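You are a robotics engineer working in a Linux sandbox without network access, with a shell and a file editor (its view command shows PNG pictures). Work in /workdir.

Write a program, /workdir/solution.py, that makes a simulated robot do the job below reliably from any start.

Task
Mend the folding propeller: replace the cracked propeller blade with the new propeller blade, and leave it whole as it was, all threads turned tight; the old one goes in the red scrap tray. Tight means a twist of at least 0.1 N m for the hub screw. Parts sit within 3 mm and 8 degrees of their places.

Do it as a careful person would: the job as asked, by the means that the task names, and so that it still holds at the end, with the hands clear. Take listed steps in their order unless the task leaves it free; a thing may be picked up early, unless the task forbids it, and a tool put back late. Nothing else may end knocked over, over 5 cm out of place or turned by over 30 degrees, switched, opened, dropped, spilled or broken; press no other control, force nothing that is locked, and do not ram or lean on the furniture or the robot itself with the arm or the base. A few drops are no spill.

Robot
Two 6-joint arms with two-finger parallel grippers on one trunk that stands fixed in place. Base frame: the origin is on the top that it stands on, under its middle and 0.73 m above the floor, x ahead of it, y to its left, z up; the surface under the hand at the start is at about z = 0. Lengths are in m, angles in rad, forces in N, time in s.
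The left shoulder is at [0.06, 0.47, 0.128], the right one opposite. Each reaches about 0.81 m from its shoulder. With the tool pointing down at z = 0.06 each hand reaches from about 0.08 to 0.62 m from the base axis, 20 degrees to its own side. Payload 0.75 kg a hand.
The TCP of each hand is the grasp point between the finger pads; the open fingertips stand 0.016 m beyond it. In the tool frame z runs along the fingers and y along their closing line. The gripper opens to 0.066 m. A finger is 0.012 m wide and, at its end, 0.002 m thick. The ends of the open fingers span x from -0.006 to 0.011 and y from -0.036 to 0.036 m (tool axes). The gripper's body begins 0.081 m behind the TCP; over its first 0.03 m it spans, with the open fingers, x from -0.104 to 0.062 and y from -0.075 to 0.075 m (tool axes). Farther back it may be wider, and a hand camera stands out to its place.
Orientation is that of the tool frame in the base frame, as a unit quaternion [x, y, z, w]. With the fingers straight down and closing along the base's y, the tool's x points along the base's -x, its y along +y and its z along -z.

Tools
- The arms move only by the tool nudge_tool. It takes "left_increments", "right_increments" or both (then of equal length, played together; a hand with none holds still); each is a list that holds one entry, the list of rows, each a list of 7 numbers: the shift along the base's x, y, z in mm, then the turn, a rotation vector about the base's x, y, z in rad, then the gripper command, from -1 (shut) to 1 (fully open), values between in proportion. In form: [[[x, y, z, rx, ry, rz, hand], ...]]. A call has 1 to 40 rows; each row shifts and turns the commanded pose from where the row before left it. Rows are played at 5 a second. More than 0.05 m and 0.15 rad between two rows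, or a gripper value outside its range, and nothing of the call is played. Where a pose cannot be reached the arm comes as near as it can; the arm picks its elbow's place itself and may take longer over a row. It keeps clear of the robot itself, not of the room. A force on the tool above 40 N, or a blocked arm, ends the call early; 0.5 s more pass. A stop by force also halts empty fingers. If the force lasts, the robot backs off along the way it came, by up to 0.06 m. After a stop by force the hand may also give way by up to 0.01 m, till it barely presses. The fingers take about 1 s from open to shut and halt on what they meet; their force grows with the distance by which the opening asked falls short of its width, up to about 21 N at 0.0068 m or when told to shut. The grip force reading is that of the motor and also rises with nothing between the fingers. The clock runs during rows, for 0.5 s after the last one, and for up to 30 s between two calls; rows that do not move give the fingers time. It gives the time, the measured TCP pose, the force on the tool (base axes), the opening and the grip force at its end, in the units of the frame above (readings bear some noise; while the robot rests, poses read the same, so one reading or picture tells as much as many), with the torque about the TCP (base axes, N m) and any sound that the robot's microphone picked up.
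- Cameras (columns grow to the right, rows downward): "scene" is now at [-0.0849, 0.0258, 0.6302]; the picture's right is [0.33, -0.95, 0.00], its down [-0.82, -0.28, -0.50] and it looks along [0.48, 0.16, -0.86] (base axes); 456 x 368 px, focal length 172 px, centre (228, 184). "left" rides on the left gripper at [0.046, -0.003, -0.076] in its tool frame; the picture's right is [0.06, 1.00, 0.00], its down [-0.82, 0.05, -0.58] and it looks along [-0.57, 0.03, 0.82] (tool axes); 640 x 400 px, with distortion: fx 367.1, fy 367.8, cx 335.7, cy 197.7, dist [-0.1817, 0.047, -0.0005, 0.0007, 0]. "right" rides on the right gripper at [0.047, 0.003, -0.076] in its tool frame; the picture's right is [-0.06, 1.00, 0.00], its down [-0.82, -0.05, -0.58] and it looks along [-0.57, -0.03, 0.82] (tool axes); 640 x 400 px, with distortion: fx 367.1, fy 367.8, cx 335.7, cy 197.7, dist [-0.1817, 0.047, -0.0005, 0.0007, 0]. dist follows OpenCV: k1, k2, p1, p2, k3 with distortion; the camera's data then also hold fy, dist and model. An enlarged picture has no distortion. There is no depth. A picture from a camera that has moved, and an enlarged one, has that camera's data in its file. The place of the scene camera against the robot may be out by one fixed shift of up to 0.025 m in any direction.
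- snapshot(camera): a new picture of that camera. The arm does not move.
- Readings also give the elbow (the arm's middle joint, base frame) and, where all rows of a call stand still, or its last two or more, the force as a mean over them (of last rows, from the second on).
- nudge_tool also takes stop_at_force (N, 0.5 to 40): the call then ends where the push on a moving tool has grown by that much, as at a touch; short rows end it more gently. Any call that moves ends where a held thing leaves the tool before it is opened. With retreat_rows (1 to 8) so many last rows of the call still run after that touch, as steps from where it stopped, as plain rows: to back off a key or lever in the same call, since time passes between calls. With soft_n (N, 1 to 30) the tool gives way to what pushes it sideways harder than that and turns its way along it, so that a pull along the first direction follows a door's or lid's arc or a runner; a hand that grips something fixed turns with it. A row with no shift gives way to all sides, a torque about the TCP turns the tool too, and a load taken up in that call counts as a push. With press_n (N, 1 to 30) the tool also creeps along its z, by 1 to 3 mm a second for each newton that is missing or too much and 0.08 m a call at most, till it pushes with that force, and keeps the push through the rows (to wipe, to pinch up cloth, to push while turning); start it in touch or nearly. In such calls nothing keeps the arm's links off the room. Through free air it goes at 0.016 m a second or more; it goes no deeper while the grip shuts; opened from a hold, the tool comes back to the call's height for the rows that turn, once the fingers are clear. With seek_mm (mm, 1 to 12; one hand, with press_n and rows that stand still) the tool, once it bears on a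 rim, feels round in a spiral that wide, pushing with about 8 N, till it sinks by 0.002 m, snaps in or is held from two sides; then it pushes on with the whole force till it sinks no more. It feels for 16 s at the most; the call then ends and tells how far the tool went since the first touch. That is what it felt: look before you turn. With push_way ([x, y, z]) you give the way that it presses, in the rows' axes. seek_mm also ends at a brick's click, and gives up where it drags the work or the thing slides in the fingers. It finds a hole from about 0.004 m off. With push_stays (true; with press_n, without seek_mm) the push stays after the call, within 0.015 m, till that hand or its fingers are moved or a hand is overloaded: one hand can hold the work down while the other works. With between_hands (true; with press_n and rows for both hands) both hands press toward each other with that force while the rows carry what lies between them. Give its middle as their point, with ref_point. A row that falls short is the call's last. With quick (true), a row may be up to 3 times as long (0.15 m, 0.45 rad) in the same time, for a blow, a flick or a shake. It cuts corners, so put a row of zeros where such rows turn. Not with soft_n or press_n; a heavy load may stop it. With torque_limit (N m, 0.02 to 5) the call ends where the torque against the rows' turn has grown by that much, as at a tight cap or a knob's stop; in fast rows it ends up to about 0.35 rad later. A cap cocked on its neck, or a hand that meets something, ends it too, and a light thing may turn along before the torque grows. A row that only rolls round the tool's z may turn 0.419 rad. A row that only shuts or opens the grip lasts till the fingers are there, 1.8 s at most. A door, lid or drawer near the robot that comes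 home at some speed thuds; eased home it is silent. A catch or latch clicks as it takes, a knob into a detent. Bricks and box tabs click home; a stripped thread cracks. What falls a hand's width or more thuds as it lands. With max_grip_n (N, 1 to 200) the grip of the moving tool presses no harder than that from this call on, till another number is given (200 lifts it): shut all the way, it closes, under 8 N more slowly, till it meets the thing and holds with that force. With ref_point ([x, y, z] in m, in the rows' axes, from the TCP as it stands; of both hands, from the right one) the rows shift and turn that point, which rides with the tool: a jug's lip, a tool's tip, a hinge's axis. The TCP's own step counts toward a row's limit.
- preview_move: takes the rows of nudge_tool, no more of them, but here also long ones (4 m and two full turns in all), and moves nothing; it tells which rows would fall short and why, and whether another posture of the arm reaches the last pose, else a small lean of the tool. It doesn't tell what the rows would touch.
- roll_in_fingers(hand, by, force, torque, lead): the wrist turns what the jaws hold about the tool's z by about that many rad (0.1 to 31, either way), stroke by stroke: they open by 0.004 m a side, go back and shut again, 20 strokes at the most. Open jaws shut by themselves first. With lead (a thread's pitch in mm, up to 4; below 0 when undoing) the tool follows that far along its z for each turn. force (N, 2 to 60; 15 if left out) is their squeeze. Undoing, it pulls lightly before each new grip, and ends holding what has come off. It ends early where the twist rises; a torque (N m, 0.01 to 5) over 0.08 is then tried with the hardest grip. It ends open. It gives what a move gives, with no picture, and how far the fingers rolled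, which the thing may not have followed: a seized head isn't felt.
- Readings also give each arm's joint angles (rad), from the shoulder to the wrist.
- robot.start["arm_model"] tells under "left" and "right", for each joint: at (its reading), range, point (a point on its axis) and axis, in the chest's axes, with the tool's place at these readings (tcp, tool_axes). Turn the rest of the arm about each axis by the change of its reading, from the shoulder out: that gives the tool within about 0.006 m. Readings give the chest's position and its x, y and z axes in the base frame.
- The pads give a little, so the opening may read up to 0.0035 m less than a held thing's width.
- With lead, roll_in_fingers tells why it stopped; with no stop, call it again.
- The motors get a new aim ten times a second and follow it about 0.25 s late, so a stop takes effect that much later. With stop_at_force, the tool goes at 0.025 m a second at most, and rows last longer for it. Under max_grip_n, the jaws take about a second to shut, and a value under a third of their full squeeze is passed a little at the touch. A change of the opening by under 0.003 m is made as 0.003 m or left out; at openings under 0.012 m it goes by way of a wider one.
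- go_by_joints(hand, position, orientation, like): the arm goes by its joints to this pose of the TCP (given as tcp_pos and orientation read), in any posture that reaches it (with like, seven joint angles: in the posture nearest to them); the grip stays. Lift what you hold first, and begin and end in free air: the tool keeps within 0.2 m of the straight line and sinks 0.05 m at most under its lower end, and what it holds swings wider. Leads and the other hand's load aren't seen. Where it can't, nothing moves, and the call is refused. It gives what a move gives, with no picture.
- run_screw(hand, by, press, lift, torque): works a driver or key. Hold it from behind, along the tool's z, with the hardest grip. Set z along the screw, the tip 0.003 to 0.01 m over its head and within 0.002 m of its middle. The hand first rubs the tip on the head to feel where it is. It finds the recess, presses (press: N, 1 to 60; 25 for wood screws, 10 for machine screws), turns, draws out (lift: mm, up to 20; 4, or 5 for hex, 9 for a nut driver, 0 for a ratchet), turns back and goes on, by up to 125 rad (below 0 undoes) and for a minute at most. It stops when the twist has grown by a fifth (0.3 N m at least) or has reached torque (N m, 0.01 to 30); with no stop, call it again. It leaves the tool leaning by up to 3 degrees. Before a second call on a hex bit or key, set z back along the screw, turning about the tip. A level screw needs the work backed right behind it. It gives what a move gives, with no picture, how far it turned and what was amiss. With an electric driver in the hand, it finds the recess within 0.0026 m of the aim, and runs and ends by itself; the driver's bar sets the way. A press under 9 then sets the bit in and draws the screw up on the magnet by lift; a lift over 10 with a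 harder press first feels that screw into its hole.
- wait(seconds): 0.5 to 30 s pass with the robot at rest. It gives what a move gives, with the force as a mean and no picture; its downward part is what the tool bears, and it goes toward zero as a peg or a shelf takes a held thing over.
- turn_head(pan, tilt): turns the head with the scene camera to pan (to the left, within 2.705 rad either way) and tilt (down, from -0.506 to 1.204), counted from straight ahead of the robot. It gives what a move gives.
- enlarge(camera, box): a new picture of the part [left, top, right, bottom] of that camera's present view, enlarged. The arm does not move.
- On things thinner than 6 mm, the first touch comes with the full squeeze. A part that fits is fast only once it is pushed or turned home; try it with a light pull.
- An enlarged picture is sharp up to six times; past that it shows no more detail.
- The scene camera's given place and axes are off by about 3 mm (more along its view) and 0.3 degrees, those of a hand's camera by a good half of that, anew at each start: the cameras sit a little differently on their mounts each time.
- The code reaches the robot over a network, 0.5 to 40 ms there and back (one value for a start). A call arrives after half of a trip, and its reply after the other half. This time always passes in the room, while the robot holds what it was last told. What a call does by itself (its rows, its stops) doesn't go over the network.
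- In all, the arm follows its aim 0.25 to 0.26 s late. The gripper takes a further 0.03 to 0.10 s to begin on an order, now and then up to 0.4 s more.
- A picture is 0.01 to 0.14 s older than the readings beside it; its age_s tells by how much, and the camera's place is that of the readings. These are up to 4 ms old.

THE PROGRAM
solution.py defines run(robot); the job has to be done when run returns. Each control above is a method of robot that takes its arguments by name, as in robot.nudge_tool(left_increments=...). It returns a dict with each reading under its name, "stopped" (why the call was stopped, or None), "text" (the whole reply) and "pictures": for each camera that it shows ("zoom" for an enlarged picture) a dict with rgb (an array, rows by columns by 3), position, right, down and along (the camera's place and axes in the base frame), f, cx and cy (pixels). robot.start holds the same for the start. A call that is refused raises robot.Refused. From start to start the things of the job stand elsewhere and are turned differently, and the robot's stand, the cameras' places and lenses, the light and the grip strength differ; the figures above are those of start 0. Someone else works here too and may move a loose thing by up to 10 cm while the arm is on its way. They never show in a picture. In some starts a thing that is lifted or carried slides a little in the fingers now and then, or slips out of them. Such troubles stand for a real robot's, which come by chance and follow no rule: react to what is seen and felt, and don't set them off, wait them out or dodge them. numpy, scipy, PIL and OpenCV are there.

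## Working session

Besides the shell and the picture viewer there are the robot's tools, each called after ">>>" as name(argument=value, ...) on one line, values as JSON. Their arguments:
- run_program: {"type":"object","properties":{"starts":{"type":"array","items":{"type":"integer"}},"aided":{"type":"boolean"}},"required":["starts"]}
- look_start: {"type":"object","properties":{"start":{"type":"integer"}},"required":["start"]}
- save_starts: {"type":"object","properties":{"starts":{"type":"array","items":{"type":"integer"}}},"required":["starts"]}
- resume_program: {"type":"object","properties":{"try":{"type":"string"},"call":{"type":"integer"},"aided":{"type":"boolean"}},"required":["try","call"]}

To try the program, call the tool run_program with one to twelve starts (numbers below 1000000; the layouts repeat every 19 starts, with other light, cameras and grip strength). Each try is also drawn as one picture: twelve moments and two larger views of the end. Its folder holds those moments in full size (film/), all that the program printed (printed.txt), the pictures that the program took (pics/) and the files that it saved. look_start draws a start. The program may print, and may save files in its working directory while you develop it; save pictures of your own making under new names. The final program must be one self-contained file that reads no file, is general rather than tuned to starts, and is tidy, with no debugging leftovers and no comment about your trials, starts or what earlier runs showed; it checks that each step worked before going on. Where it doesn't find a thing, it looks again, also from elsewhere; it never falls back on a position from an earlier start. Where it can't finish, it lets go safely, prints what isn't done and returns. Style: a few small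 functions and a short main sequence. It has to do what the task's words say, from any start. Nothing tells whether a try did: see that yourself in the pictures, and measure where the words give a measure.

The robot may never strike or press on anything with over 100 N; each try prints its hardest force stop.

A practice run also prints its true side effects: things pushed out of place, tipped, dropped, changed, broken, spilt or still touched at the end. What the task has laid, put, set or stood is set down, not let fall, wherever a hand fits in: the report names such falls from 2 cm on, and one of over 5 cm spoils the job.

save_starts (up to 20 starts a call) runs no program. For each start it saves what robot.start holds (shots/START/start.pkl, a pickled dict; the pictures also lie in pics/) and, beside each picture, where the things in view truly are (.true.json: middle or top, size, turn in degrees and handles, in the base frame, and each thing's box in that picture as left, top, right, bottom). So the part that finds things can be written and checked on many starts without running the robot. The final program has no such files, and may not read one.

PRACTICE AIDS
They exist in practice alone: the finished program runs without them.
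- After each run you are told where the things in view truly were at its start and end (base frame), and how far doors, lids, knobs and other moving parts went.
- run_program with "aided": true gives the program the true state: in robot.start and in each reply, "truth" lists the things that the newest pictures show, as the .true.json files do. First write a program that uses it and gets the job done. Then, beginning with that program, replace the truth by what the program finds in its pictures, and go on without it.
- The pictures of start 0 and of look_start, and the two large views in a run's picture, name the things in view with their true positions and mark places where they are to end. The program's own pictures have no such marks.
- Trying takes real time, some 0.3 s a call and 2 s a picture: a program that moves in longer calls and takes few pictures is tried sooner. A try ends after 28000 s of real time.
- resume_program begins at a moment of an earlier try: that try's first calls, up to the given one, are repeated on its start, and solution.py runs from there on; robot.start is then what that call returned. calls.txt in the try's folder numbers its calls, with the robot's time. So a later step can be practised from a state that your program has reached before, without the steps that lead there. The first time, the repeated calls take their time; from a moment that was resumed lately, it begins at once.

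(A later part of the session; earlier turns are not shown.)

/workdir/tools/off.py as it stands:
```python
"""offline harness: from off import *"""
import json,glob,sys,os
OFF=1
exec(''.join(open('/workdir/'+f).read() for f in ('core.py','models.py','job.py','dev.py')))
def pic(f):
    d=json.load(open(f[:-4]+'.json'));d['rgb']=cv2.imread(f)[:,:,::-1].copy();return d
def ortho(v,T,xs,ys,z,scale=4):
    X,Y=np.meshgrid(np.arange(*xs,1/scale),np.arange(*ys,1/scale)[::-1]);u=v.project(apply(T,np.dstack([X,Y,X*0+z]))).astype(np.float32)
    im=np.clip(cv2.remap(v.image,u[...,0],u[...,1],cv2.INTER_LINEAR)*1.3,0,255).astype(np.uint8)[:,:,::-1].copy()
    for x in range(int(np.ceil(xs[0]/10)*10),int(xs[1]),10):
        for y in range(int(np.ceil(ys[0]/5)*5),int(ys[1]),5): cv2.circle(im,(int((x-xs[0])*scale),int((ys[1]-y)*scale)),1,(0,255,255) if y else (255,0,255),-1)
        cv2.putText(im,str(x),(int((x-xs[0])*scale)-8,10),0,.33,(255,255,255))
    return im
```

```bash
cd /workdir && sed -n 401,900p job.py
```

```text
        sight(bench, arm, thing, point, width)
    print('in hand', thing.name, pr(minus(inv(thing.local), thing.grip.pose)), 'gap %.1f' % arm.gap, st(thing.name[-5:]))  #D


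def watch_support(bench, thing, support):
    """Measures what a held thing is to be laid on; tells whether it shows."""
    support.put(support.pose, lying(4, .03))
    held = apply(thing.pose, np.vstack([hull for hull, _ in thing.outlines]))
    return fit(thing.parent.look().without([held, *bench.uprights()]), support, least=.2)


def set_down(bench, thing, place, support=None):
    """Carries a held thing to a place on the mat or on a support and lets go of it there."""
    arm, base = thing.parent, lambda: support.pose if support else pose()
    local, doubt = inv(base()) @ place, 0
    hand = lambda height: above(base() @ local, height) @ inv(thing.local)
    travel(arm, hand(0))
    if support is bench.tray and agreement(table_view(bench), support) < .7:
        raise Mishap(f'the {support.name} is not where it was')
    if support:
        watch_support(bench, thing, support)
    arm.go(hand(30))
    examine(bench, thing)
    if support is bench.block and not watch_support(bench, thing, support):
        doubt = np.array([0, 0, 4, .05, .05, 0])
    arm.go(hand(12), 8)
    arm.trim(hand(9), 2.5, tries=2)
    arm.press(hand(-1.5), 3)
    show(arm, 'set', hand(0))  #D
    check_hold(bench, thing)
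    if thing.pose[2, 3] > place[2, 3] + 8:
        raise Mishap(f'the place for the {thing.name} is not free')
    arm.jaws(thing.grip.width + 9)
    thing.put(flat(*thing.pose[:2, 3], place[2, 3], yaw_of(thing.pose)), np.add(lying(3, .04), doubt))
    arm.go(above(arm.pose, 25), 6)
    rise(arm)
    if support is bench.block: print('ON BLOCK', on_block(), st('hub plate'), st('hub screw'))  #D


def carry(bench, thing, places, support=None):
    """Takes a thing to the first of these places that an arm can; tells whether there is one."""
    for margin in (2, 1):
        for arm, grip in ways_to_take(bench, thing, margin):
            for place in workable(bench, arm, places, grip, margin):
                print('carry', thing.name, arm.side, pr(minus(grip.pose, down(0, 0, 0))), 'to', pr(minus(place, np.eye(4))))  #D
                take(bench, arm, thing, grip)
                set_down(bench, thing, place, support)
                return True
    return False


def put_aside(bench, part):
    if part is bench.plate and carry(bench, part, block_corners(bench), bench.block):
        return
    if not carry(bench, part, relay_spots(bench) if part.outlines is BLADE else parking_spots(bench, part)):
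        raise Failure(f'there is no room in reach for the {part.name}')


def hand_over(bench, blade, takers):
    """Lays a blade where one of these arms can have it with its grip; tells whether there is such a place."""
    spots = relay_spots(bench)
    for margin in (2, 1):
        for (taker, next_grip), (arm, grip) in product(takers, ways_to_take(bench, blade, margin)):
            for spot in workable(bench, arm, spots[taker.may_reach(spots @ next_grip.pose)], grip, margin):
                if can_take(bench, taker, spot[None], next_grip, margin):
                    print('hand over', blade.name, arm.side, BLADE_GRIPS.index(grip), 'to', pr(minus(spot, np.eye(4))), taker.side, BLADE_GRIPS.index(next_grip))  #D
                    take(bench, arm, blade, grip)
                    set_down(bench, blade, spot)
                    return True
    return False


def tipping(spot, grip, side):
    """The hand's way down to where a blade stands on its edge, and sideways to tip it over."""
    T = spot @ pose(turn=(-.35 * side, 0, 0)) @ grip.pose
    return [overhead(T)] + [pose(side * sweep * spot[:3, 1] + (0, 0, height)) @ T
                            for sweep, height in ((0, 30), (0, 13), (6.5, 23), (38, 23))]


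def shift_on_edge(bench, blade, side=1):
    """Moves a blade by its aerofoil, which stands up on its edge in the squeeze; tells whether an arm can.

    Tipped toward its y side the blade lies as before, tipped the other way it is turned over.
    """
    spots, uprights = relay_spots(bench), np.vstack(bench.uprights())
    for grip, arm in product(EDGE_GRIPS, bench.arms):
        near = arm.may_reach(spots @ grip.pose) & can_take(bench, arm, blade.pose[None], grip)
        for path in (tipping(spot, grip, side) for spot in spots[near]):
            if arm.plan(*path, margin=2) is not None and not any(hand_hits(T, uprights) for T in path):
                print('on edge', blade.name, arm.side, EDGE_GRIPS.index(grip), 'to', pr(minus(path[2] @ inv(grip.pose), np.eye(4))), side)  #D
                approach(bench, arm, blade, grip)
                arm.jaws(0)
                arm.press(above(blade.pose @ grip.pose, 12))
                arm.jaws(0)
                show(arm, 'edge', blade.pose @ grip.pose); print(st('blade', True, arm.side))  #D
                arm.go(above(arm.pose, 20), 4)
                travel(arm, path[0])
                arm.go(path[1])
                arm.press(path[2], 4)
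                show(arm, 'edge down', path[2]); print(st('blade', True, arm.side))  #D
                arm.jaws(arm.gap + 13)
                for T in path[3:]:
                    arm.go(T, 3)
                search(bench, blade)
                return True
    return False


def bring_to(bench, blade, takers):
    """Passes a blade over the table until one of these arms can have it with its grip."""
    any_grip = [(arm, grip) for grip in BLADE_GRIPS for arm in dict(takers)]
    for _ in range(7):
        if any(way in takers for way in ways_to_take(bench, blade, 1)):
            return
        if not (hand_over(bench, blade, takers) or hand_over(bench, blade, any_grip) or shift_on_edge(bench, blade)):
            break
    raise Failure(f'the {blade.name} cannot be brought into reach')


def watch_hub(bench, part):
    """Measures a held part and the hub under it in one picture, and a blade's tip against its fork."""
    arm, jig = bench.right, bench.jig
    if part is bench.new:
        tip = arm.look(apply(part.pose, (135, 0, 0)), 110)
        fit(tip, part, BLADE[2:], .2)
        fit(tip.without([apply(part.pose, BLADE[2][0])]), jig, FORK, .2)
    depth, width, hub = (55, 110, toned(MOTOR, 'not_blue')) if part is bench.cap else (70, 95, BARE_HUB)
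    view = arm.look(apply(jig.pose, (0, 0, depth)), width)
    fit(view, part, BLADE[:2] if part is bench.new else outlines_of(bench, part), .2)
    fit(view.without(hull for hull, _ in placed(part, part.outlines)), jig, hub, .2)


def mount(bench, part, entry, push, attempts=9):
    """Lowers a held part over its peg, which it meets so many mm above its seat, and pushes it home.

    The cap slides in the fingers under the push, so its snap tells that it is home.
    """
    arm, seat = bench.right, lambda: bench.jig.pose @ part.seat
    hand, height = lambda up: above(seat(), up) @ inv(part.local), lambda: (part.pose - seat())[2, 3]
    tell = lambda tag: print(tag, pr(minus(part.pose, seat())), arm.reply['right_wrist_force'], st(part.name[-5:], True)[-2:])  #D
    travel(arm, hand(entry + 20))
    arm.go(hand(entry + 20))
    arm.heard = ''
    for attempt in range(attempts):
        if attempt % 3 == 0 or part is bench.cap:
            examine(bench, part)
            watch_hub(bench, part)
        arm.go(hand(entry + 5), 5)
        check_hold(bench, part)
        part.put(part.local, (.3, .1, .3, .003, .015, .005), arm)
        watch_hub(bench, part)
        aside = .35 * np.sqrt(attempt) * np.array([-np.sin(2.4 * attempt - 2.4), -np.cos(2.4 * attempt - 2.4)])
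        arm.trim(flat(*aside) @ hand(entry + 3), .9, part.local[:3, 3])
        arm.press(above(arm.pose, entry - 7 - height()))
        arm.wiggle()
        tell('in')  #D
        if height() < entry - 4.5:
            arm.press(above(arm.pose, -push - height()), 3)
            tell('seated')  #D
            if 'snap' in arm.heard if part is bench.cap else height() < 3:
                break
        arm.go(above(arm.pose, entry + 5 - height()), 5)
    else:
        put_aside(bench, part)
        raise Mishap(f'the {part.name} does not go onto the hub in this grip')
    arm.press(arm.pose)
    arm.jaws(part.grip.width + 10)
    part.put(part.seat, (.4, .4, .3, .003, .003, .03), bench.jig)
    arm.go(above(arm.pose, 30), 5)
    if not sight(bench, arm, part, apply(part.pose, (0, 0, 8)), 100):
        raise Mishap(f'the {part.name} does not sit on the hub')
    tell('left')  #D


# ---------------------------------------------------------------- the screws

SWEEP, SCREW_GAP = .55, 18
THREAD, PAST_SEAT = 6., .06  # in turns, of 1 mm each


def screw_grip(bench, screw, height, roll=0):
    """The tool's pose round a screw's head, with the fingertips so high above the plate."""
    return bench.plate.pose @ down(screw.x, 0, 19.2 + height, np.pi * (screw.x > 0)) @ pose((1.5, 0, 0), (0, 0, roll))


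def stroke_ends(bench, screw, way):
    """The tool's roll at the start and the end of a stroke: the boss and the wrist's range limit it."""
    arm = bench.right
    room = arm.limits[5] + [.06, -.06] - arm.plan(screw_grip(bench, screw, 0), margin=-1)[5]
    return np.clip([-SWEEP, SWEEP], *room)[::way]


def watch_screw(bench, screw):
    """Measures the angle of a screw's cross; gives roughly how far its head stands above the plate."""
    plate = bench.plate
    view = bench.right.look(apply(plate.pose, (.7 * screw.x, 0, 8)), 60)
    LOUD[0] = 0  #D
    fit(view, plate, least=.2)
    LOUD[0] = 1  #D
    centres = grid([screw.x], np.arange(-1.5, 1.6, .1), np.arange(6, 16.5, .15))
    likeness = head_likeness(view, apply(plate.pose, centres))
    best = centres[likeness.argmax()]
    notches, face = view.circles(apply(plate.pose, best), (3.1, 3.7), 120)[0]
    wave = np.tanh(np.abs(notches - face) / .25) @ np.exp(4j * np.arange(120) * np.pi / 60)
    screw.angle, screw.likeness = np.angle(wave) / 4, .6 * screw.likeness + .4 * likeness.max()
    dump(bench, view, screw.x, best, wave); TRUE[0] += ' L%.2f' % likeness.max()  #D
    return best[2] - 8


def reach_screw(bench, screw, way):
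    """Brings the open fingers down round a screw's head."""
    arm = bench.right
    hand = lambda extra, roll=0: screw_grip(bench, screw, max(screw.out - 2, .5) + extra, roll)
    arm.jaws(SCREW_GAP)
    travel(arm, hand(0))
    fit(arm.look(), bench.jig, BASE + moved(PLATE_SEAT, PLATE), .25)
    for extra in (24, 11):
        arm.go(hand(extra))
        sight(bench, arm, bench.plate, apply(bench.plate.pose, (0, 0, 10)), 75)
    arm.go(hand(1), 4)
    arm.trim(hand(1))
    arm.go(hand(1, stroke_ends(bench, screw, way)[0]))
    watch_screw(bench, screw)


def stroke(bench, screw, way, press=0):
    """Rolls a screw's head once between the fingers, clockwise if the way is 1; tells whether it followed.

    With a press, in mm, the fingertips bear on the plate, which takes the load off the head while it turns.
    """
    arm, before, (first, last) = bench.right, screw.angle, stroke_ends(bench, screw, way)
    start = screw_grip(bench, screw, -press or max(screw.out - 2, .7), first)
    if norm(minus(start, arm.pose) * [1, 1, .7, 20, 20, 20]) > 1:
        arm.play(arm.line(start, 25), free=not press)
    was = minus(arm.pose, start)  #D
    sweep = last - first
    if arm.roll((0, 0), (sweep, 0), (0, 0), (0, SCREW_GAP), (-sweep, SCREW_GAP), (0, SCREW_GAP), rate=.4):
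        reach_screw(bench, screw, way)
    height, likely = watch_screw(bench, screw), .55 * abs(sweep)
    turned = likely + wrap(4 * (way * (before - screw.angle) - likely)) / 4
    screw.out -= way * turned / (2 * np.pi)
    screw.out += np.clip(np.clip(screw.out, height - 2.2, height + 2.2) - screw.out, -.2, .2)
    print('  s', screw.x, way, 'out %.2f h %.1f sh %.2f' % (screw.out, height, turned / abs(sweep)), 'P%g' % press, was[:3].round(1), minus(arm.pose, start)[:3].round(1), TRUE[0], 'F%.0f' % arm.reply['right_wrist_force'][2])  #D
    return turned > .3 * abs(sweep)


def undo(bench, screw):
    """Runs a screw out of its thread; it stays standing in the plate."""
    screw.out, stalls = min(screw.out, THREAD - .7), 0
    reach_screw(bench, screw, -1)
    for _ in range(100):
        stiff = screw.out < .15 or stalls > 0 and screw.out < 2
        stalls = 0 if stroke(bench, screw, -1, stiff * min(2 + 3 * stalls, 11)) else stalls + 1
        if screw.out > THREAD + .35:
            return
    raise Failure('a hub screw does not come out')


def tighten(bench, screw):
    """Runs a screw down and on past its seat, until the fingers slip round it however hard they bear on the plate."""
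    stalls = 0
    reach_screw(bench, screw, 1)
    for _ in range(100):
        followed = stroke(bench, screw, 1, (screw.out < .45 or stalls > 0) * min(2 + 3 * stalls, 8))
        stalls = 0 if followed or screw.out > 2.5 else stalls + 1
        if screw.likeness < .42:
            raise Failure('a hub screw is not in its hole')
        if stalls >= (3 if screw.out < -PAST_SEAT else 7):
            return
    raise Failure('a hub screw does not go in')


# ---------------------------------------------------------------- the steps

def remove_cap(bench, cap):
    if cap.parent:
        put_aside(bench, cap)


def remove_plate(bench, plate):
    if plate.parent is bench.jig:
        for screw in bench.screws:
            undo(bench, screw)
    if plate.parent:
        put_aside(bench, plate)


def in_tray(bench):
    place, score = find(bench.head.look(bench.tray.pose[:3, 3], 320), SCRAP_MARKS, bench.tray.pose[:3, 3], 110)
    print('in tray %.2f' % score, pr(minus(place, np.eye(4))))  #D
    return score > .64 and norm(apply(inv(bench.tray.pose) @ place, (78, 0, 0))) < 35


def scrap(bench, blade):
    search(bench, bench.tray)
    if not in_tray(bench):
        bring_to(bench, blade, [(arm, grip) for grip, arm in product(BLADE_GRIPS, bench.arms)
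                                if can_take(bench, arm, tray_spots(bench), grip)])
        carry(bench, blade, tray_spots(bench), bench.tray)
    park(*bench.arms)
    if not in_tray(bench):
        raise Mishap(f'the {blade.name} is not in the tray')


def fit_blade(bench, blade):
    bring_to(bench, blade, [(bench.right, RING_GRIP)])
    take(bench, bench.right, blade, RING_GRIP)
    mount(bench, blade, 9.7, 2)


def fit_plate(bench, plate):
    take(bench, bench.right, plate, PLATE_GRIP)
    for screw in bench.screws:
        screw.out = THREAD
    mount(bench, plate, 27, 2)


def tighten_screws(bench, _):
    for screw in bench.screws:
        tighten(bench, screw)


def fit_cap(bench, cap):
    take(bench, bench.right, cap, CAP_GRIP)
    mount(bench, cap, 10, 14, attempts=2)


def recover(bench, thing):
    """Takes the hands out of the way and finds the thing again, unless it is still held."""
    if thing.parent in bench.arms and not bench.holder(thing):
        thing.put(inv(bench.jig.pose) @ thing.pose, np.zeros(6), bench.jig)
    park(*bench.arms)
    if not bench.holder(thing) and not (thing is bench.old and in_tray(bench)):
        search(bench, thing)
        if thing is bench.plate and all(screw.out > THREAD - .1 for screw in bench.screws):
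            orient_plate(bench)


def persist(bench, step, thing, tries=6):
    for attempt in range(tries):
        try:
            if attempt:
                recover(bench, thing)
            return step(bench, thing)
        except Mishap as mishap:
            print(f'Trying again: {mishap}')
            report(bench)  #D
    raise Failure('it went wrong too often')


def let_go(bench):
    """Puts down whatever is still held and takes the hands clear."""
    try:
        for thing in bench.parts:
            if bench.holder(thing):
                put_aside(bench, thing)
        park(*bench.arms)
    except (Failure, bench.robot.Refused) as failure:
        print(f'The hands could not be cleared: {failure}')


STEPS = [('find the parts', survey, 'jig'),
         ('take the spinner cap off', remove_cap, 'cap'),
         ('undo the screws and take the hub plate off', remove_plate, 'plate'),
         ('put the cracked blade in the scrap tray', scrap, 'old'),
         ('set the new blade on its pin', fit_blade, 'new'),
         ('put the hub plate back', fit_plate, 'plate'),
         ('turn the screws tight', tighten_screws, 'plate'),
         ('push the spinner cap on', fit_cap, 'cap')]


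def run(robot):
    robot = Spy(robot)  #D
    bench, todo = Bench(robot), list(STEPS)
    try:
        while todo:
            _, step, part = todo[0]
            stage(bench, step.__name__)  #D
            persist(bench, step, getattr(bench, part))
            todo.pop(0)
    except (Failure, robot.Refused) as failure:
        print(f'Stopped, as {failure}. Not done: ' + '; '.join(name for name, _, _ in todo))
    let_go(bench)
    stage(bench, 'end')  #D
```

```bash
cd /workdir && cat dev.py && cat mk fin lg && cat tools/ed.py tools/cover.py && cat e_drop.py && ls runs | tail -30
```

```text
import pickle, sys
np.set_printoptions(precision=3,suppress=True,linewidth=170)
NS=[0];LOUD=[1]
def pr(d): return str(np.round(np.r_[d[:3],np.degrees(d[3:])],1))
def save(v,outlines=(),name='o',pts=None):
    im=np.clip(v.image,0,255).astype(np.uint8).copy();im[v.clear==0]=im[v.clear==0]//2+np.uint8([60,0,60])
    for V,ch in outlines:
        for u in v.outline(V)[1]: cv2.circle(im,tuple(int(a*16) for a in u),8,(255,255,0),-1,cv2.LINE_AA,4)
    if pts is not None:
        for u in v.project(np.atleast_2d(pts)): cv2.circle(im,tuple(int(a*16) for a in u),24,(255,0,255),-1,cv2.LINE_AA,4)
    NS[0]+=1;cv2.imwrite('v%03d_%s.png'%(NS[0],name.replace(' ','_')),im[:,:,::-1])
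_fit=fit
def fit(view,body,outlines=None,least=.4):
    A=inv(view.eye.pose)@body.pose;B=body.pose;ok=_fit(view,body,outlines,least);ol=placed(body,outlines or body.outlines);n=m=0;px=max(.6,.25*view.focal[0]/norm(ol[0][0].mean(0)-view.eye.pose[:3,3]))
    for h,c in ol:
        _,u,nn=view.outline(h);o,g=view.edges(c,u,nn,2+px);n+=len(u);m+=int((g&(abs(o)<.4+px)).sum())
    if LOUD[0]:
        save(view,ol,body.name);print('  fit%d'%NS[0],body.name,ok,m,n,'rel',pr(minus(inv(view.eye.pose)@body.pose,A)),'at',pr(minus(body.pose,np.eye(4))))
    return ok
def show(a,tag='',T=None):
    r=a.reply;print(tag,a.side[0],'t%.0f'%r['time_s'],pr(minus(a.pose,down(0,0,0) if T is None else T)),'F',np.array(r[a.side+'_wrist_force']),'gap %.1f'%a.gap,(r['stopped'] or '')[:90],r.get('heard') or '')
def truths(robot,cam='scene'): return robot.snapshot(camera=cam).get('truth',[])
def truth(robot,*names,cam='scene'):
    for t in truths(robot,cam):
        if any(n in t['name'] for n in names): print('   T',t['name'],t.get('centre'),'yaw',t['yaw'],'tilt',t.get('tilt'),t.get('foot_top_z'))
class _P(pickle.Pickler):
    def persistent_id(s,o):
        if hasattr(o,'Refused') and not isinstance(o,type): return 'robot'
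        if isinstance(o,type) and o.__name__ in globals() and globals()[o.__name__] is o and o.__module__ not in sys.modules: return o.__name__
        if isinstance(o,type) and o.__name__ in ('Belief','Body','View','Head','Arm','Bench','Grip','Screw'): return o.__name__
def keep(obj,name='state'): _P(open(name+'.pkl','wb')).dump(obj)
def restore(robot,f):
    u=pickle.Unpickler(open('/workdir/runs/'+f,'rb'))
    class U(pickle.Unpickler):
        def persistent_load(s,k): return robot if k=='robot' else globals()[k]
    return U(open('/workdir/runs/'+f,'rb')).load()
_take=Arm.take
def _t(s,r):
    if r.get('stopped') or r.get('heard'): print('  !!',s.side,'t%.1f'%r['time_s'],(r.get('stopped') or '')[:110],r.get('heard') or '')
    return _take(s,r)
Arm.take=_t

import builtins
_log=open('log.txt','w') if __name__!='solution' and 'OFF' not in globals() else None
def print(*a,**k):
    builtins.print(*a,**k,file=_log or sys.stdout,flush=True)
    if _log and str(a[0]).startswith(('Trying','Stopped','The hands')): builtins.print(*a)

TR=[[]];TRUE=[''];RB=[None];ND=[0]
class Spy:
    def __init__(s,r): s.r=r;s.Refused=r.Refused;s.start=r.start;RB[0]=s
    def __getattr__(s,k):
        f=getattr(s.r,k)
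        def g(**a):
            r=f(**a)
            if k in('snapshot','enlarge'): TR[0]=r.get('truth',[])
            return r
        return g
def st(name='hub screw',snap=False,cam='right'):
    if snap and 'truth' in RB[0].start: RB[0].snapshot(camera=cam)
    return [(*np.round(np.array(a['centre'])*1e3).astype(int).tolist(),int(a['yaw']),a['tilt']) for a in TR[0] if name in a['name'] and 'centre' in a and not any(w in a['name'] for w in('lens','gimbal','block','driver'))]
def report(b):
    if 'truth' in RB[0].start:
        st(snap=True,cam='scene');print('  TRUTH',*[(n,st(n)) for n in('cracked','blade','hub plate','hub screw','spinner','red scrap')])
def stage(b,name):
    print('=====',name,b.robot.wait(seconds=.5)['time_s']);keep(b,name);report(b)
def again(robot,f,side='right',opening=None):
    b=restore(robot,f)
    for a in b.arms:
        a.take(robot.start);a.lost=True;a.aim=a.q+a.sag
    if opening is not None: getattr(b,side).opening=opening
    return b
class Eye:
    def __init__(s,T): s.pose=T
def dump(b,view,x,best,wave):
    p=apply(b.plate.pose,(x,0,0));t=[a for a in st() if abs(a[1]-p[1])<15]
    TRUE[0]='T z%d %d e%.0f'%(t[0][2]-73,t[0][3],(np.degrees(np.angle(wave)/4)-t[0][3]+45)%90-45) if t else ''
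    TRUE[0]+=' y%.1f w%.2f'%(best[1],abs(wave)/120)
    ND[0]+=1
    if ND[0]%6==1:
        v=dict(view.__dict__);v['eye']=view.eye.pose;v.pop('channels',0);v.pop('colours',0);v['image']=np.clip(v['image'],0,255).astype(np.uint8)
        pickle.dump(dict(view=v,plate=b.plate.pose,x=x,truth=t,best=best),open('d%03d.pkl'%ND[0],'wb'))
def resume(robot,folder,name):
    robot=Spy(robot);b=restore(robot,folder+'/'+name+'.pkl');relink(b);todo=STEPS[[s[1].__name__ for s in STEPS].index(name):]
    for _,step,part in todo:
        stage(b,step.__name__);persist(b,step,getattr(b,part))
    let_go(b);stage(b,'end')
def relink(b):
    b.new.outlines=b.old.outlines=BLADE;b.cap.grip=CAP_GRIP;b.plate.grip=PLATE_GRIP
    for t in (b.new,b.old):
        if t.grip: t.grip=[g for g in BLADE_GRIPS if np.allclose(g.pose,t.grip.pose)][0]
import traceback
_run=run
def run(robot):
    try: (globals().get('main') or _run)(robot)
    except Exception as e:
        print(traceback.format_exc());builtins.print('CRASH',repr(e)[:150])
def on_block():
    st(snap=True);p,k=st('hub plate'),st('screw block' and 'screw block') or [(*np.round(np.array(a['centre'])*1e3).tolist(),a['yaw']) for a in TR[0] if a['name']=='screw block']
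    if p and k: return np.abs(apply(inv(flat(*k[0][:2],0,np.radians(k[0][3]))),(*p[0][:2],0))[:2]).round(1)
#!/bin/bash
cd /workdir; touch job.py; cat core.py models.py job.py dev.py e.py > solution.py
#!/bin/bash
cd /workdir; cat core.py models.py job.py | grep -v '  #D$' > solution.py
#!/bin/bash
# lg RUN START [pattern]
grep -v '^  fit.*True' /workdir/runs/$1_start$2/log.txt | grep -E "${3:-.}" | tr -s ' ' | cut -c1-${W:-150}
def sub(f,a,b,n=1):
    f='/workdir/'+f;s=open(f).read();assert s.count(a)>=1,(f,a);open(f,'w').write(s.replace(a,b) if n==0 else s.replace(a,b,n))
def cut(f,a,b,new):
    f='/workdir/'+f;s=open(f).read();i=s.index(a);j=s.index(b,i) if b else len(s);open(f,'w').write(s[:i]+new+s[j:])
from off import *
import off,multiprocessing as mp
L=pickle.load(open('/workdir/layouts.pkl','rb'));G=off.__dict__;P=builtins.print
b=restore(None,'098_start57/fit_blade.pkl');relink(b)
def rg(yaw,pitch,roll=0,x=0,h=3): return Grip(down(x,0,h+6*abs(np.sin(pitch)),yaw,pitch)@pose(turn=(roll,0,0))@pose((0,0,-16)),24)
F=(0,np.pi)
sets=dict(now=BLADE_GRIPS,wide=[rg(f+s,p) for p in(.45,-.45,.6,-.6) for s in(.55,-.55,0,.35,-.35) for f in F],
 roll=[rg(f+s,p,r) for r in(.25,-.25) for p in(0,.45,-.45) for s in(0,.35,-.35) for f in F],edge=EDGE_GRIPS)
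def one(a):
    s,k,d=a;l=L[s];rng=np.random.default_rng(k*19+s)
    for arm in b.arms: arm.error[:]=0;arm.error[:6]=rng.normal(size=6)*[.015,.012,.012,.03,.04,.03]
    hub=np.array(l.get('hub',(.255,-.05)))*1e3;b.jig.local=flat(*hub)
    for _ in range(100):
        t=rng.uniform(0,6.3);T=flat(*(np.array(l['new'][:2])*1e3+rng.normal(size=2)*5+rng.uniform(.4,1)*d*np.array([np.cos(t),np.sin(t)])),0,np.radians(l['new'][2]))@pose((-78,0,0))
        ax=apply(T,grid(np.r_[0:169:21],[0],[0]))
        if not d or norm(ax[:,:2],axis=1).min()>70 and not np.any((abs(ax[:,0]-hub[0])<45)&(abs(ax[:,1]-hub[1])<195)): break
    return [any(can_take(b,arm,T[None],g) for g in gs for arm in b.arms) for gs in sets.values()]
if __name__=='__main__':
  with mp.Pool() as p:
    for d in (0,100):
      tot=[]
      for s in range(19):
        r=np.array(p.map(one,[(s,k,d) for k in range(16)]));n,w,ro,e=r.T
        row=[n.sum(),(n|e).sum(),(n|w).sum(),(n|w|e).sum(),(n|w|ro).sum(),r.any(1).sum()];tot.append(row)
        if row[0]<16: P(d,s,*row)
      P('total now,+edge,+wide,+wide+edge,+wide+roll,all',np.sum(tot,0),'of',19*16)
def bt(name='blade',cam='scene'):
    near=[q for q in st(name,True,cam) if not(q[2]==67 and q[4]==0) and not(q[2]==94 and q[4]==0)];return near[:1]
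_sight=sight
def sight(b,arm,t,point=None,width=None,least=.25):
    view=arm.look(point,width);before=t.pose;ok=fit(view,t,outlines_of(b,t),least) and (bool(t.parent) or agreement(view,t)>.5)
    if t is b.new and not t.parent and width:
        v=dict(view.__dict__);v['eye']=view.eye.pose;v.pop('channels',0);v.pop('colours',0);v['image']=np.clip(v['image'],0,255).astype(np.uint8);ND[0]+=1
        tr=[q for q in st('blade') if q[2]<55]
        pickle.dump(dict(view=v,pose=t.pose,truth=tr),open('f%03d.pkl'%ND[0],'wb'));print('CLOSE',ok,'est',apply(t.pose,(78,0,5)).round(),pr(minus(t.pose,flat(0,0,0,yaw_of(t.pose))))[-22:],tr)
    return ok
def drop(b,t,rng,name):
    arm=b.right
    if t is b.new: bring_to(b,t,[(arm,RING_GRIP)])
    take(b,arm,t,RING_GRIP if t is b.new else t.grip);rise(arm)
    T=overhead(b.jig.pose@t.seat@t.grip.pose);q=arm.plan(T,margin=.3);share=rng.uniform(.1,.72)
    n=int(max(14,np.abs(q-arm.q).max()/.09));qs=[]
    for between in np.linspace(arm.q,q,n+1)[1:int(n*share)+3]:
        there=arm.forward(between+arm.offset)[0];qs.append(arm.solve(above(there,SAFE_Z-there[2,3]),between)+arm.sag)
    arm.send(qs,[0]*(len(qs)-2)+[t.grip.width+6]*2);arm.take(b.robot.wait(seconds=1.5))
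    print('DROP',name,'%.2f'%share,t.pose[:3,3].round(),bt(name));arm.jaws(0)
def main(robot):
    robot=Spy(robot);b=Bench(robot);survey(b,b.jig);t=b.new
    rng=np.random.default_rng(int(abs(robot.start['left_tcp_pos'][0])*1e4));now=lambda:robot.wait(seconds=.5)['time_s']
    persist(b,lambda b,t:bring_to(b,t,[(b.right,RING_GRIP)]),t);print('BROUGHT',bt(),now())
    for k in range(9):
        if now()>520: break
        try:
            if k%3==2:
                shift_on_edge(b,t,-1);print('TURNED',bt());continue
            persist(b,lambda b,t:drop(b,t,rng,'blade'),t)
            recover(b,t);print('FOUND',apply(t.pose,(78,0,5)).round(),np.degrees(yaw_of(t.pose)).round())
            if k%3==1 or norm(t.pose[:2,3]-b.jig.pose[:2,3])<90: persist(b,lambda b,t:put_aside(b,t,25),t);print('ASIDE',bt())
        except Failure as f: print('FAILED',f);break
    try:
        t=b.cap;persist(b,remove_cap,t)
        for k in range(3):
            persist(b,lambda b,t:drop(b,t,rng,'spinner'),t)
            recover(b,t);print('FOUND',t.pose[:3,3].round())
            persist(b,put_aside,t,3);print('ASIDE',bt('spinner'))
    except Failure as f: print('FAILED',f)
    arm=b.left;park(*b.arms);arm.go(down(200,250,200));r=robot.nudge_tool(left_increments=[[[-30,-20,0,0,0,0,1]]*6]);print({k:v for k,v in r.items() if 'right' not in k})
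094_start51
094_start52
094_start53
094_start54
094_start55
094_start56
095_start41
095_start43
095_start49
095_start50
095_start52
095_start55
096_start1
096_start14
096_start6
097_start1
097_start14
097_start6
098_start57
098_start58
098_start60
098_start61
098_start62
098_start63
098_start64
098_start68
098_start70
098_start71
098_start73
098_start74
```

```bash
cd /workdir && W=200 ./lg 098 73 | grep -v '^  s ' | tail -75
```

```text
set l t681 [ 0. -0.6 1.5 -0.2 -0.1 -0. ] F [-6.2 3.7 -1. ] gap 23.4 
in tray 0.67 [445.9 147.1 0. -0. -0. -99.8]
===== fit_blade 692.1
 TRUTH ('cracked', [(424, 46, 9, -91, 0)]) ('blade', [(354, 46, 67, 91, 0), (175, 3, 5, -171, 0), (424, 46, 9, -91, 0)]) ('hub plate', [(453, -186, 15, -65, 0)]) ('hub screw', []) ('spinner', [(415, -
 agree new blade [1. 1. 1. 1.]
 agree new blade [1. 1. 1. 1.]
 agree new blade [1. 1. 1. 1.]
at r t708 [-0.5 -1.7 -0.9 -0.3 0.1 0.1] F [ 6.9 13.8 3.3] gap 35.0 
shut r t710 [-0.4 -1.5 -0.9 -0.2 0.1 0.1] F [-1.9 -2.3 -0.8] gap 23.7 
up r t712 [-1. -0.9 -6.3 -0.5 0.4 -0. ] F [ 6.4 17.3 -1.4] gap 23.7 
in hand new blade [-0.4 0.1 -0.9 0.1 -3.8 -2.7] gap 23.4 [(354, 46, 67, 91, 0), (359, -143, 90, -88, 6), (424, 46, 9, -91, 0)]
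 fit55 new blade False 18 154 rel [ 0. -0. 0. 0. 0. 0.] at [362.3 -63.6 93.9 3.3 2.7 -87.7]
 fit58 propeller jig False 18 238 rel [ 0. -0. 0. 0. -0. 0.] at [361.8 -45.1 0.2 -0.2 -0.1 -0.2]
 fit59 new blade False 22 154 rel [0. 0. 0. 0. 0. 0.] at [368. -63.7 78.8 0.5 -0.5 -90.6]
 fit62 propeller jig False 20 237 rel [ 0. 0. 0. 0. -0. -0.] at [361.8 -45.2 0.2 -0.2 -0.1 -0.2]
in [ 4.7 -1.4 12. 0. -0.5 -0. ] [-8.3, -12.0, 1.9] [(362, -141, 77, -90, 0), (424, 46, 9, -91, 0)]
 fit66 propeller jig False 25 235 rel [ 0. 0. 0. 0. -0. -0.] at [361.8 -45.2 0.2 -0.2 -0.1 -0.2]
in [ 3.7 -2.6 11.6 1.8 -1.2 -0.3] [-6.8, -12.7, 0.3] [(360, -142, 77, -91, 0), (424, 46, 9, -91, 0)]
 fit70 propeller jig False 16 233 rel [ 0. -0. 0. 0. -0. -0.] at [361.7 -45.2 0.2 -0.2 -0.1 -0.2]
in [ 4.5 -1.5 11.1 0.4 -1.2 -0.4] [-7.8, -16.7, 0.1] [(365, -141, 77, -88, 0), (424, 46, 9, -91, 0)]
in hand new blade [-3. 0.3 -4.4 0.1 -6.1 -3.2] gap 22.7 [(354, 46, 67, 91, 0), (367, -141, 81, -86, 1), (424, 46, 9, -91, 0)]
 fit73 new blade False 6 149 rel [-0. -0. 0. -0. -0. -0.] at [366.7 -64.1 79.5 1.6 -0.7 -91.5]
 fit76 propeller jig False 30 238 rel [ 0. 0. 0. 0. -0. -0.] at [361.7 -45.2 0.2 -0.2 -0.1 -0.2]
 fit77 new blade False 6 149 rel [0. 0. 0. 0. 0. 0.] at [365.6 -64.7 77.6 0.3 -0.6 -90.5]
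 fit80 propeller jig False 26 233 rel [ 0. 0. 0. -0. 0. -0.] at [361.7 -45.2 0.2 -0.2 -0.1 -0.2]
in [ 4.6 -0.2 9.8 0.7 -0.5 -0.3] [-2.2, -8.4, 4.0] [(372, -140, 79, -83, 4), (424, 46, 9, -91, 0)]
 fit81 new blade False 5 149 rel [ 0. 0. 0. -0. -0. -0.] at [363.3 -64. 73.2 -0.6 -0.4 -90.5]
 fit84 propeller jig False 33 233 rel [ 0. 0. 0. -0. 0. -0.] at [361.7 -45.3 0.2 -0.2 -0.1 -0.2]
in [ 1.7 -1.4 9.9 0.4 -0. -0.3] [4.9, 0.4, 4.3] [(369, -142, 79, -83, 3), (424, 46, 9, -91, 0)]
 fit85 new blade False 3 149 rel [ 0. 0. 0. -0. -0. -0.] at [361.3 -64.5 77.5 -0.3 -0.4 -90.3]
 fit88 propeller jig False 23 231 rel [ 0. -0. 0. -0. 0. -0.] at [361.7 -45.3 0.2 -0.2 -0.1 -0.2]
in [ 2.7 0.2 9. 0.8 -0.2 0.1] [5.2, -0.1, 4.9] [(370, -141, 79, -82, 3), (424, 46, 9, -91, 0)]
in hand new blade [-5.1 0.5 -9.1 0.2 -6. -3.9] gap 22.7 [(354, 46, 67, 91, 0), (371, -141, 81, -82, 2), (424, 46, 9, -91, 0)]
 fit91 new blade False 9 162 rel [ 0. -0. 0. -0. -0. -0.] at [364.9 -64.3 80. 1.1 0.2 -89.4]
 fit94 propeller jig False 21 247 rel [ 0. 0. 0. -0. 0. -0.] at [361.7 -45.3 0.2 -0.2 -0.1 -0.2]
 fit95 new blade False 3 162 rel [ 0. 0. 0. -0. -0. -0.] at [365.2 -64.8 79.2 0.2 -0.2 -90.6]
 fit98 propeller jig False 33 244 rel [ 0. 0. 0. 0. 0. -0.] at [361.7 -45.3 0.2 -0.2 -0.1 -0.2]
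in [ 3.3 0.4 12.7 0.9 -1. -0.1] [-5.0, -16.8, 4.9] [(364, -141, 79, -88, 2), (424, 46, 9, -91, 0)]
 fit101 new blade False 12 79 rel [-0. 0. -0. -0. -0. -0.] at [361.7 -63.2 75.3 3.3 2.8 -89.1]
 fit102 propeller jig False 23 245 rel [ 0. 0. 0. 0. 0. -0.] at [361.7 -45.3 0.2 -0.2 -0.1 -0.2]
in [-2.3 2. 13. 1.6 -1.4 0.6] [-7.7, -22.3, 5.0] [(342, -142, 76, -99, 1), (424, 46, 9, -91, 0)]
 fit103 new blade False 0 105 rel [ 0. 0. 0. -0. -0. -0.] at [355. -58.6 74. -0.2 0. -89.5]
 fit104 propeller jig False 0 3 rel [0. 0. 0. 0. 0. 0.] at [361.7 -45.3 0.2 -0.2 -0.1 -0.2]
in [-7.2 7.3 10. 1.2 -0.2 1.1] [-9.5, -20.3, 1.4] [(339, -140, 77, -96, 1), (424, 46, 9, -91, 0)]
carry new blade right [-0. 0. 19. 0. 0. 0.] to [ 236. 0. 0. -0. -0. -135.]
 !! right t865.3 stopped in row 28 (right hand): the held thing left the tool; the commanded pose is now the measured one thud
Trying again: the right arm was held up on its way: stopped in row 28 (right hand): the held thing left the tool; the commanded pose is now the measured one
 TRUTH ('cracked', [(424, 46, 9, -91, 0)]) ('blade', [(355, 46, 67, 90, 0), (120, -51, 5, -176, 0), (424, 46, 9, -91, 0)]) ('hub plate', [(453, -186, 15, -65, 0)]) ('hub screw', []) ('spinner', [(415,
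locate new blade 0.97 [ 201.4 -39.9 0. -0. -0. -176. ]
 agree new blade [1. 1. 1. 1.]
 agree new blade [1. 1. 1. 1.]
 agree new blade [1. 1. 1. 1.]
at r t890 [-1.4 -0.2 -0.3 -0.1 0. 0.1] F [-1.2 -3.7 -3.6] gap 35.8 
shut r t891 [-1.4 -0.2 -0.3 -0.1 0. 0.1] F [1.8 7.2 0. ] gap 23.7 
up r t894 [-1.5 1.3 3.5 0.6 -0.2 0.2] F [ 0.1 -0.4 0. ] gap 23.7 
in hand new blade [-0.2 0.1 0.1 0.1 -5.1 -2. ] gap 23.5 [(355, 46, 67, 90, 0), (359, -140, 88, -87, 10), (424, 46, 9, -91, 0)]
 fit114 new blade False 7 142 rel [ 0. -0. 0. 0. 0. 0.] at [359.4 -63. 95.2 4.2 3.9 -87.9]
 fit117 propeller jig False 17 236 rel [-0. 0. 0. 0. 0. -0.] at [361.2 -46. 0.2 -0.2 -0.1 -0.2]
 fit118 new blade False 1 142 rel [ 0. 0. 0. -0. -0. -0.] at [360.6 -60.5 87.1 1.1 -0.1 -90.4]
 fit119 propeller jig False 1 21 rel [0. 0. 0. 0. 0. 0.] at [361.2 -46. 0.2 -0.2 -0.1 -0.2]
 fit120 new blade False 8 95 rel [-0. 0. -0. 0. 0. -0.] at [360.3 -60.9 86.5 1. -0.1 -90.4]
in [-3.7 -3.6 -2.6 -0.8 0.8 0.4] [-5.3, -9.2, -3.0] [(359, -150, 78, -84, 8), (424, 46, 9, -91, 0)]
seated [-3.9 -3.9 -2.2 -0.8 0.8 0.4] [5.8, 8.2, 6.6] [(359, -150, 78, -84, 8), (424, 46, 9, -91, 0)]
 fit122 new blade False 10 154 rel [ 0. -0. -0. 0. 0. 0.] at [360.8 -63.9 62.2 -0. -0.3 -90.3]
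Trying again: the new blade does not sit on the hub
 TRUTH ('cracked', [(424, 46, 9, -91, 0)]) ('blade', [(355, 46, 67, 90, 0), (347, -151, 67, -82, 0), (424, 46, 9, -91, 0)]) ('hub plate', [(453, -186, 15, -65, 0)]) ('hub screw', []) ('spinner', [(415
 fit123 new blade False 24 134 rel [-0. 0. 0.1 -0. -0. 0.1] at [360.8 -64. 62.2 -0. -0.3 -90.3]
locate new blade 0.27 [548.8 184. 0. 0. 0. 92.7]
locate new blade 0.21 [552.8 -12. 0. 0. 0. -89.8]
locate new blade 0.37 [ 672.8 262. 0. -0. -0. -101.8]
locate new blade 0.20 [ -9.2 44. 0. 0. 0. 142.9]
locate new blade 0.27 [548.8 184. 0. 0. 0. 92.7]
Stopped, as the new blade was not found. Not done: set the new blade on its pin; put the hub plate back; turn the screws tight; push the spinner cap on
===== end 969.1
 TRUTH ('cracked', [(424, 46, 9, -91, 0)]) ('blade', [(355, 46, 67, 90, 0), (347, -151, 67, -82, 0), (424, 46, 9, -91, 0)]) ('hub plate', [(453, -186, 15, -65, 0)]) ('hub screw', []) ('spinner', [(415
```

```bash
cd /workdir && ls runs/098_start73 | head -150 | tr '\n' ' '; grep -n 'fit5[0-9] \|fit6[0-2] ' runs/098_start73/log.txt | tr -s ' '; cat tools/mont.py; cat tools/off.py; nproc; free -g
```

```text
calls.txt d001.pkl d007.pkl d013.pkl d019.pkl d025.pkl d031.pkl d037.pkl d043.pkl d049.pkl d055.pkl d061.pkl d067.pkl d073.pkl d079.pkl d085.pkl end.pkl film film.png fit_blade.pkl log.txt pics printed.txt remove_cap.pkl remove_plate.pkl scrap.pkl solution.py survey.pkl v001_fingers.png v002_fingers.png v003_fingers.png v004_fingers.png v005_fingers.png v006_fingers.png v007_locate.png v008_propeller_jig.png v009_locate.png v010_scrap_tray.png v011_locate.png v012_new_blade.png v013_propeller_jig.png v014_propeller_jig.png v015_propeller_jig.png v016_propeller_jig.png v017_propeller_jig.png v018_spinner_cap.png v019_spinner_cap.png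 v020_spinner_cap.png v021_spinner_cap.png v022_propeller_jig.png v023_hub_plate.png v024_hub_plate.png v025_propeller_jig.png v026_hub_plate.png v027_hub_plate.png v028_locate.png v029_screw_block.png v030_screw_block.png v031_hub_plate.png v032_hub_plate.png v033_hub_plate.png v034_screw_block.png v035_hub_plate.png v036_screw_block.png v037_locate.png v038_scrap_tray.png v039_cracked_blade.png v040_cracked_blade.png v041_cracked_blade.png v042_cracked_blade.png v043_cracked_blade.png v044_cracked_blade.png v045_cracked_blade.png v046_cracked_blade.png v047_scrap_tray.png v048_cracked_blade.png v049_cracked_blade.png v050_new_blade.png v051_new_blade.png v052_new_blade.png v053_new_blade.png v054_new_blade.png v055_new_blade.png v056_propeller_jig.png v057_new_blade.png v058_propeller_jig.png v059_new_blade.png v060_propeller_jig.png v061_new_blade.png v062_propeller_jig.png v063_new_blade.png v064_propeller_jig.png v065_new_blade.png v066_propeller_jig.png v067_new_blade.png v068_propeller_jig.png v069_new_blade.png v070_propeller_jig.png v071_new_blade.png v072_new_blade.png v073_new_blade.png v074_propeller_jig.png v075_new_blade.png v076_propeller_jig.png v077_new_blade.png v078_propeller_jig.png v079_new_blade.png v080_propeller_jig.png v081_new_blade.png v082_propeller_jig.png v083_new_blade.png v084_propeller_jig.png v085_new_blade.png v086_propeller_jig.png v087_new_blade.png v088_propeller_jig.png v089_new_blade.png v090_new_blade.png v091_new_blade.png v092_propeller_jig.png v093_new_blade.png v094_propeller_jig.png v095_new_blade.png v096_propeller_jig.png v097_new_blade.png v098_propeller_jig.png v099_new_blade.png v100_propeller_jig.png v101_new_blade.png v102_propeller_jig.png v103_new_blade.png v104_propeller_jig.png v105_new_blade.png v106_propeller_jig.png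 v107_locate.png v108_new_blade.png v109_new_blade.png v110_new_blade.png v111_new_blade.png v112_new_blade.png v113_new_blade.png v114_new_blade.png v115_propeller_jig.png v116_new_blade.png v117_propeller_jig.png v118_new_blade.png v119_propeller_jig.png v120_new_blade.png v121_propeller_jig.png v122_new_blade.png 180: fit50 new blade True 91 114 rel [-7. 1.5 -0.9 0. 0.1 -0.9] at [ 256.8 25.4 0. -0. -0. -169.9]
182: fit51 new blade True 96 141 rel [ 3.6 0.5 -0.6 -0. -0.2 0.3] at [ 257.2 22. 0. -0. -0. -170.2]
184: fit52 new blade True 83 179 rel [ 1.9 -0.1 -0.3 0. -0.3 0.3] at [ 257.6 20.1 0. -0. -0. -170.6]
189: fit53 new blade True 66 147 rel [-0.1 -0.1 0.1 3.6 1.5 -2.4] at [362. -64.1 93.2 3.1 2.7 -87.7]
190: fit54 new blade True 87 155 rel [-0. 0. -0.1 0.1 -0. 0. ] at [362.3 -63.6 93.9 3.3 2.7 -87.7]
192: fit55 new blade False 18 154 rel [ 0. -0. 0. 0. 0. 0.] at [362.3 -63.6 93.9 3.3 2.7 -87.7]
193: fit56 propeller jig True 17 18 rel [ 1.1 -4.8 -0.2 0.7 0.2 -0. ] at [361.8 -45.1 0.2 -0.2 -0.1 -0.2]
194: fit57 new blade True 51 77 rel [-0. 0. -0. 0.1 0. -0. ] at [361.1 -66.7 96.7 2.7 2.4 -87.8]
195: fit58 propeller jig False 18 238 rel [ 0. -0. 0. 0. -0. 0.] at [361.8 -45.1 0.2 -0.2 -0.1 -0.2]
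196: fit59 new blade False 22 154 rel [0. 0. 0. 0. 0. 0.] at [368. -63.7 78.8 0.5 -0.5 -90.6]
197: fit60 propeller jig True 25 29 rel [ 0.7 -1.7 0.3 0.2 0.1 0. ] at [361.8 -45.2 0.2 -0.2 -0.1 -0.2]
198: fit61 new blade True 69 109 rel [ 0. 0.1 -0. 0.1 -0. -0. ] at [367. -64.3 80.1 0.4 -0.3 -90.7]
199: fit62 propeller jig False 20 237 rel [ 0. 0. 0. 0. -0. -0.] at [361.8 -45.2 0.2 -0.2 -0.1 -0.2]
import sys
from PIL import Image, ImageDraw
# usage: mont.py out cols scale files...
out,cols,sc=sys.argv[1],int(sys.argv[2]),float(sys.argv[3]); fs=sys.argv[4:]
ims=[Image.open(f).convert('RGB') for f in fs]
ims=[m.resize((int(m.width*sc),int(m.height*sc)),Image.LANCZOS) for m in ims]
w=max(m.width for m in ims);h=max(m.height for m in ims)
W=Image.new('RGB',(w*cols,h*((len(ims)+cols-1)//cols)))
for i,m in enumerate(ims):
    ImageDraw.Draw(m).text((3,3),'/'.join(fs[i].split('/')[-3:]).replace('/pics',''),fill=(255,255,0))
    W.paste(m,((i%cols)*w,(i//cols)*h))
W.save(out)
"""offline harness: from off import *"""
import json,glob,sys,os
OFF=1
exec(''.join(open('/workdir/'+f).read() for f in ('core.py','models.py','job.py','dev.py')))
def pic(f):
    d=json.load(open(f[:-4]+'.json'));d['rgb']=cv2.imread(f)[:,:,::-1].copy();return d
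def ortho(v,T,xs,ys,z,scale=4):
    X,Y=np.meshgrid(np.arange(*xs,1/scale),np.arange(*ys,1/scale)[::-1]);u=v.project(apply(T,np.dstack([X,Y,X*0+z]))).astype(np.float32)
    im=np.clip(cv2.remap(v.image,u[...,0],u[...,1],cv2.INTER_LINEAR)*1.3,0,255).astype(np.uint8)[:,:,::-1].copy()
    for x in range(int(np.ceil(xs[0]/10)*10),int(xs[1]),10):
        for y in range(int(np.ceil(ys[0]/5)*5),int(ys[1]),5): cv2.circle(im,(int((x-xs[0])*scale),int((ys[1]-y)*scale)),1,(0,255,255) if y else (255,0,255),-1)
        cv2.putText(im,str(x),(int((x-xs[0])*scale)-8,10),0,.33,(255,255,255))
    return im
2
               total        used        free      shared  buff/cache   available
Mem:               3           0           3           0           0           3
Swap:              0           0           0
```

```bash
cd /workdir/runs/098_start73 && python3 ../../tools/mont.py /tmp/m.png 3 .8 v053* v055* v056* v058* v059* v062*
```

```text
(no output)
```

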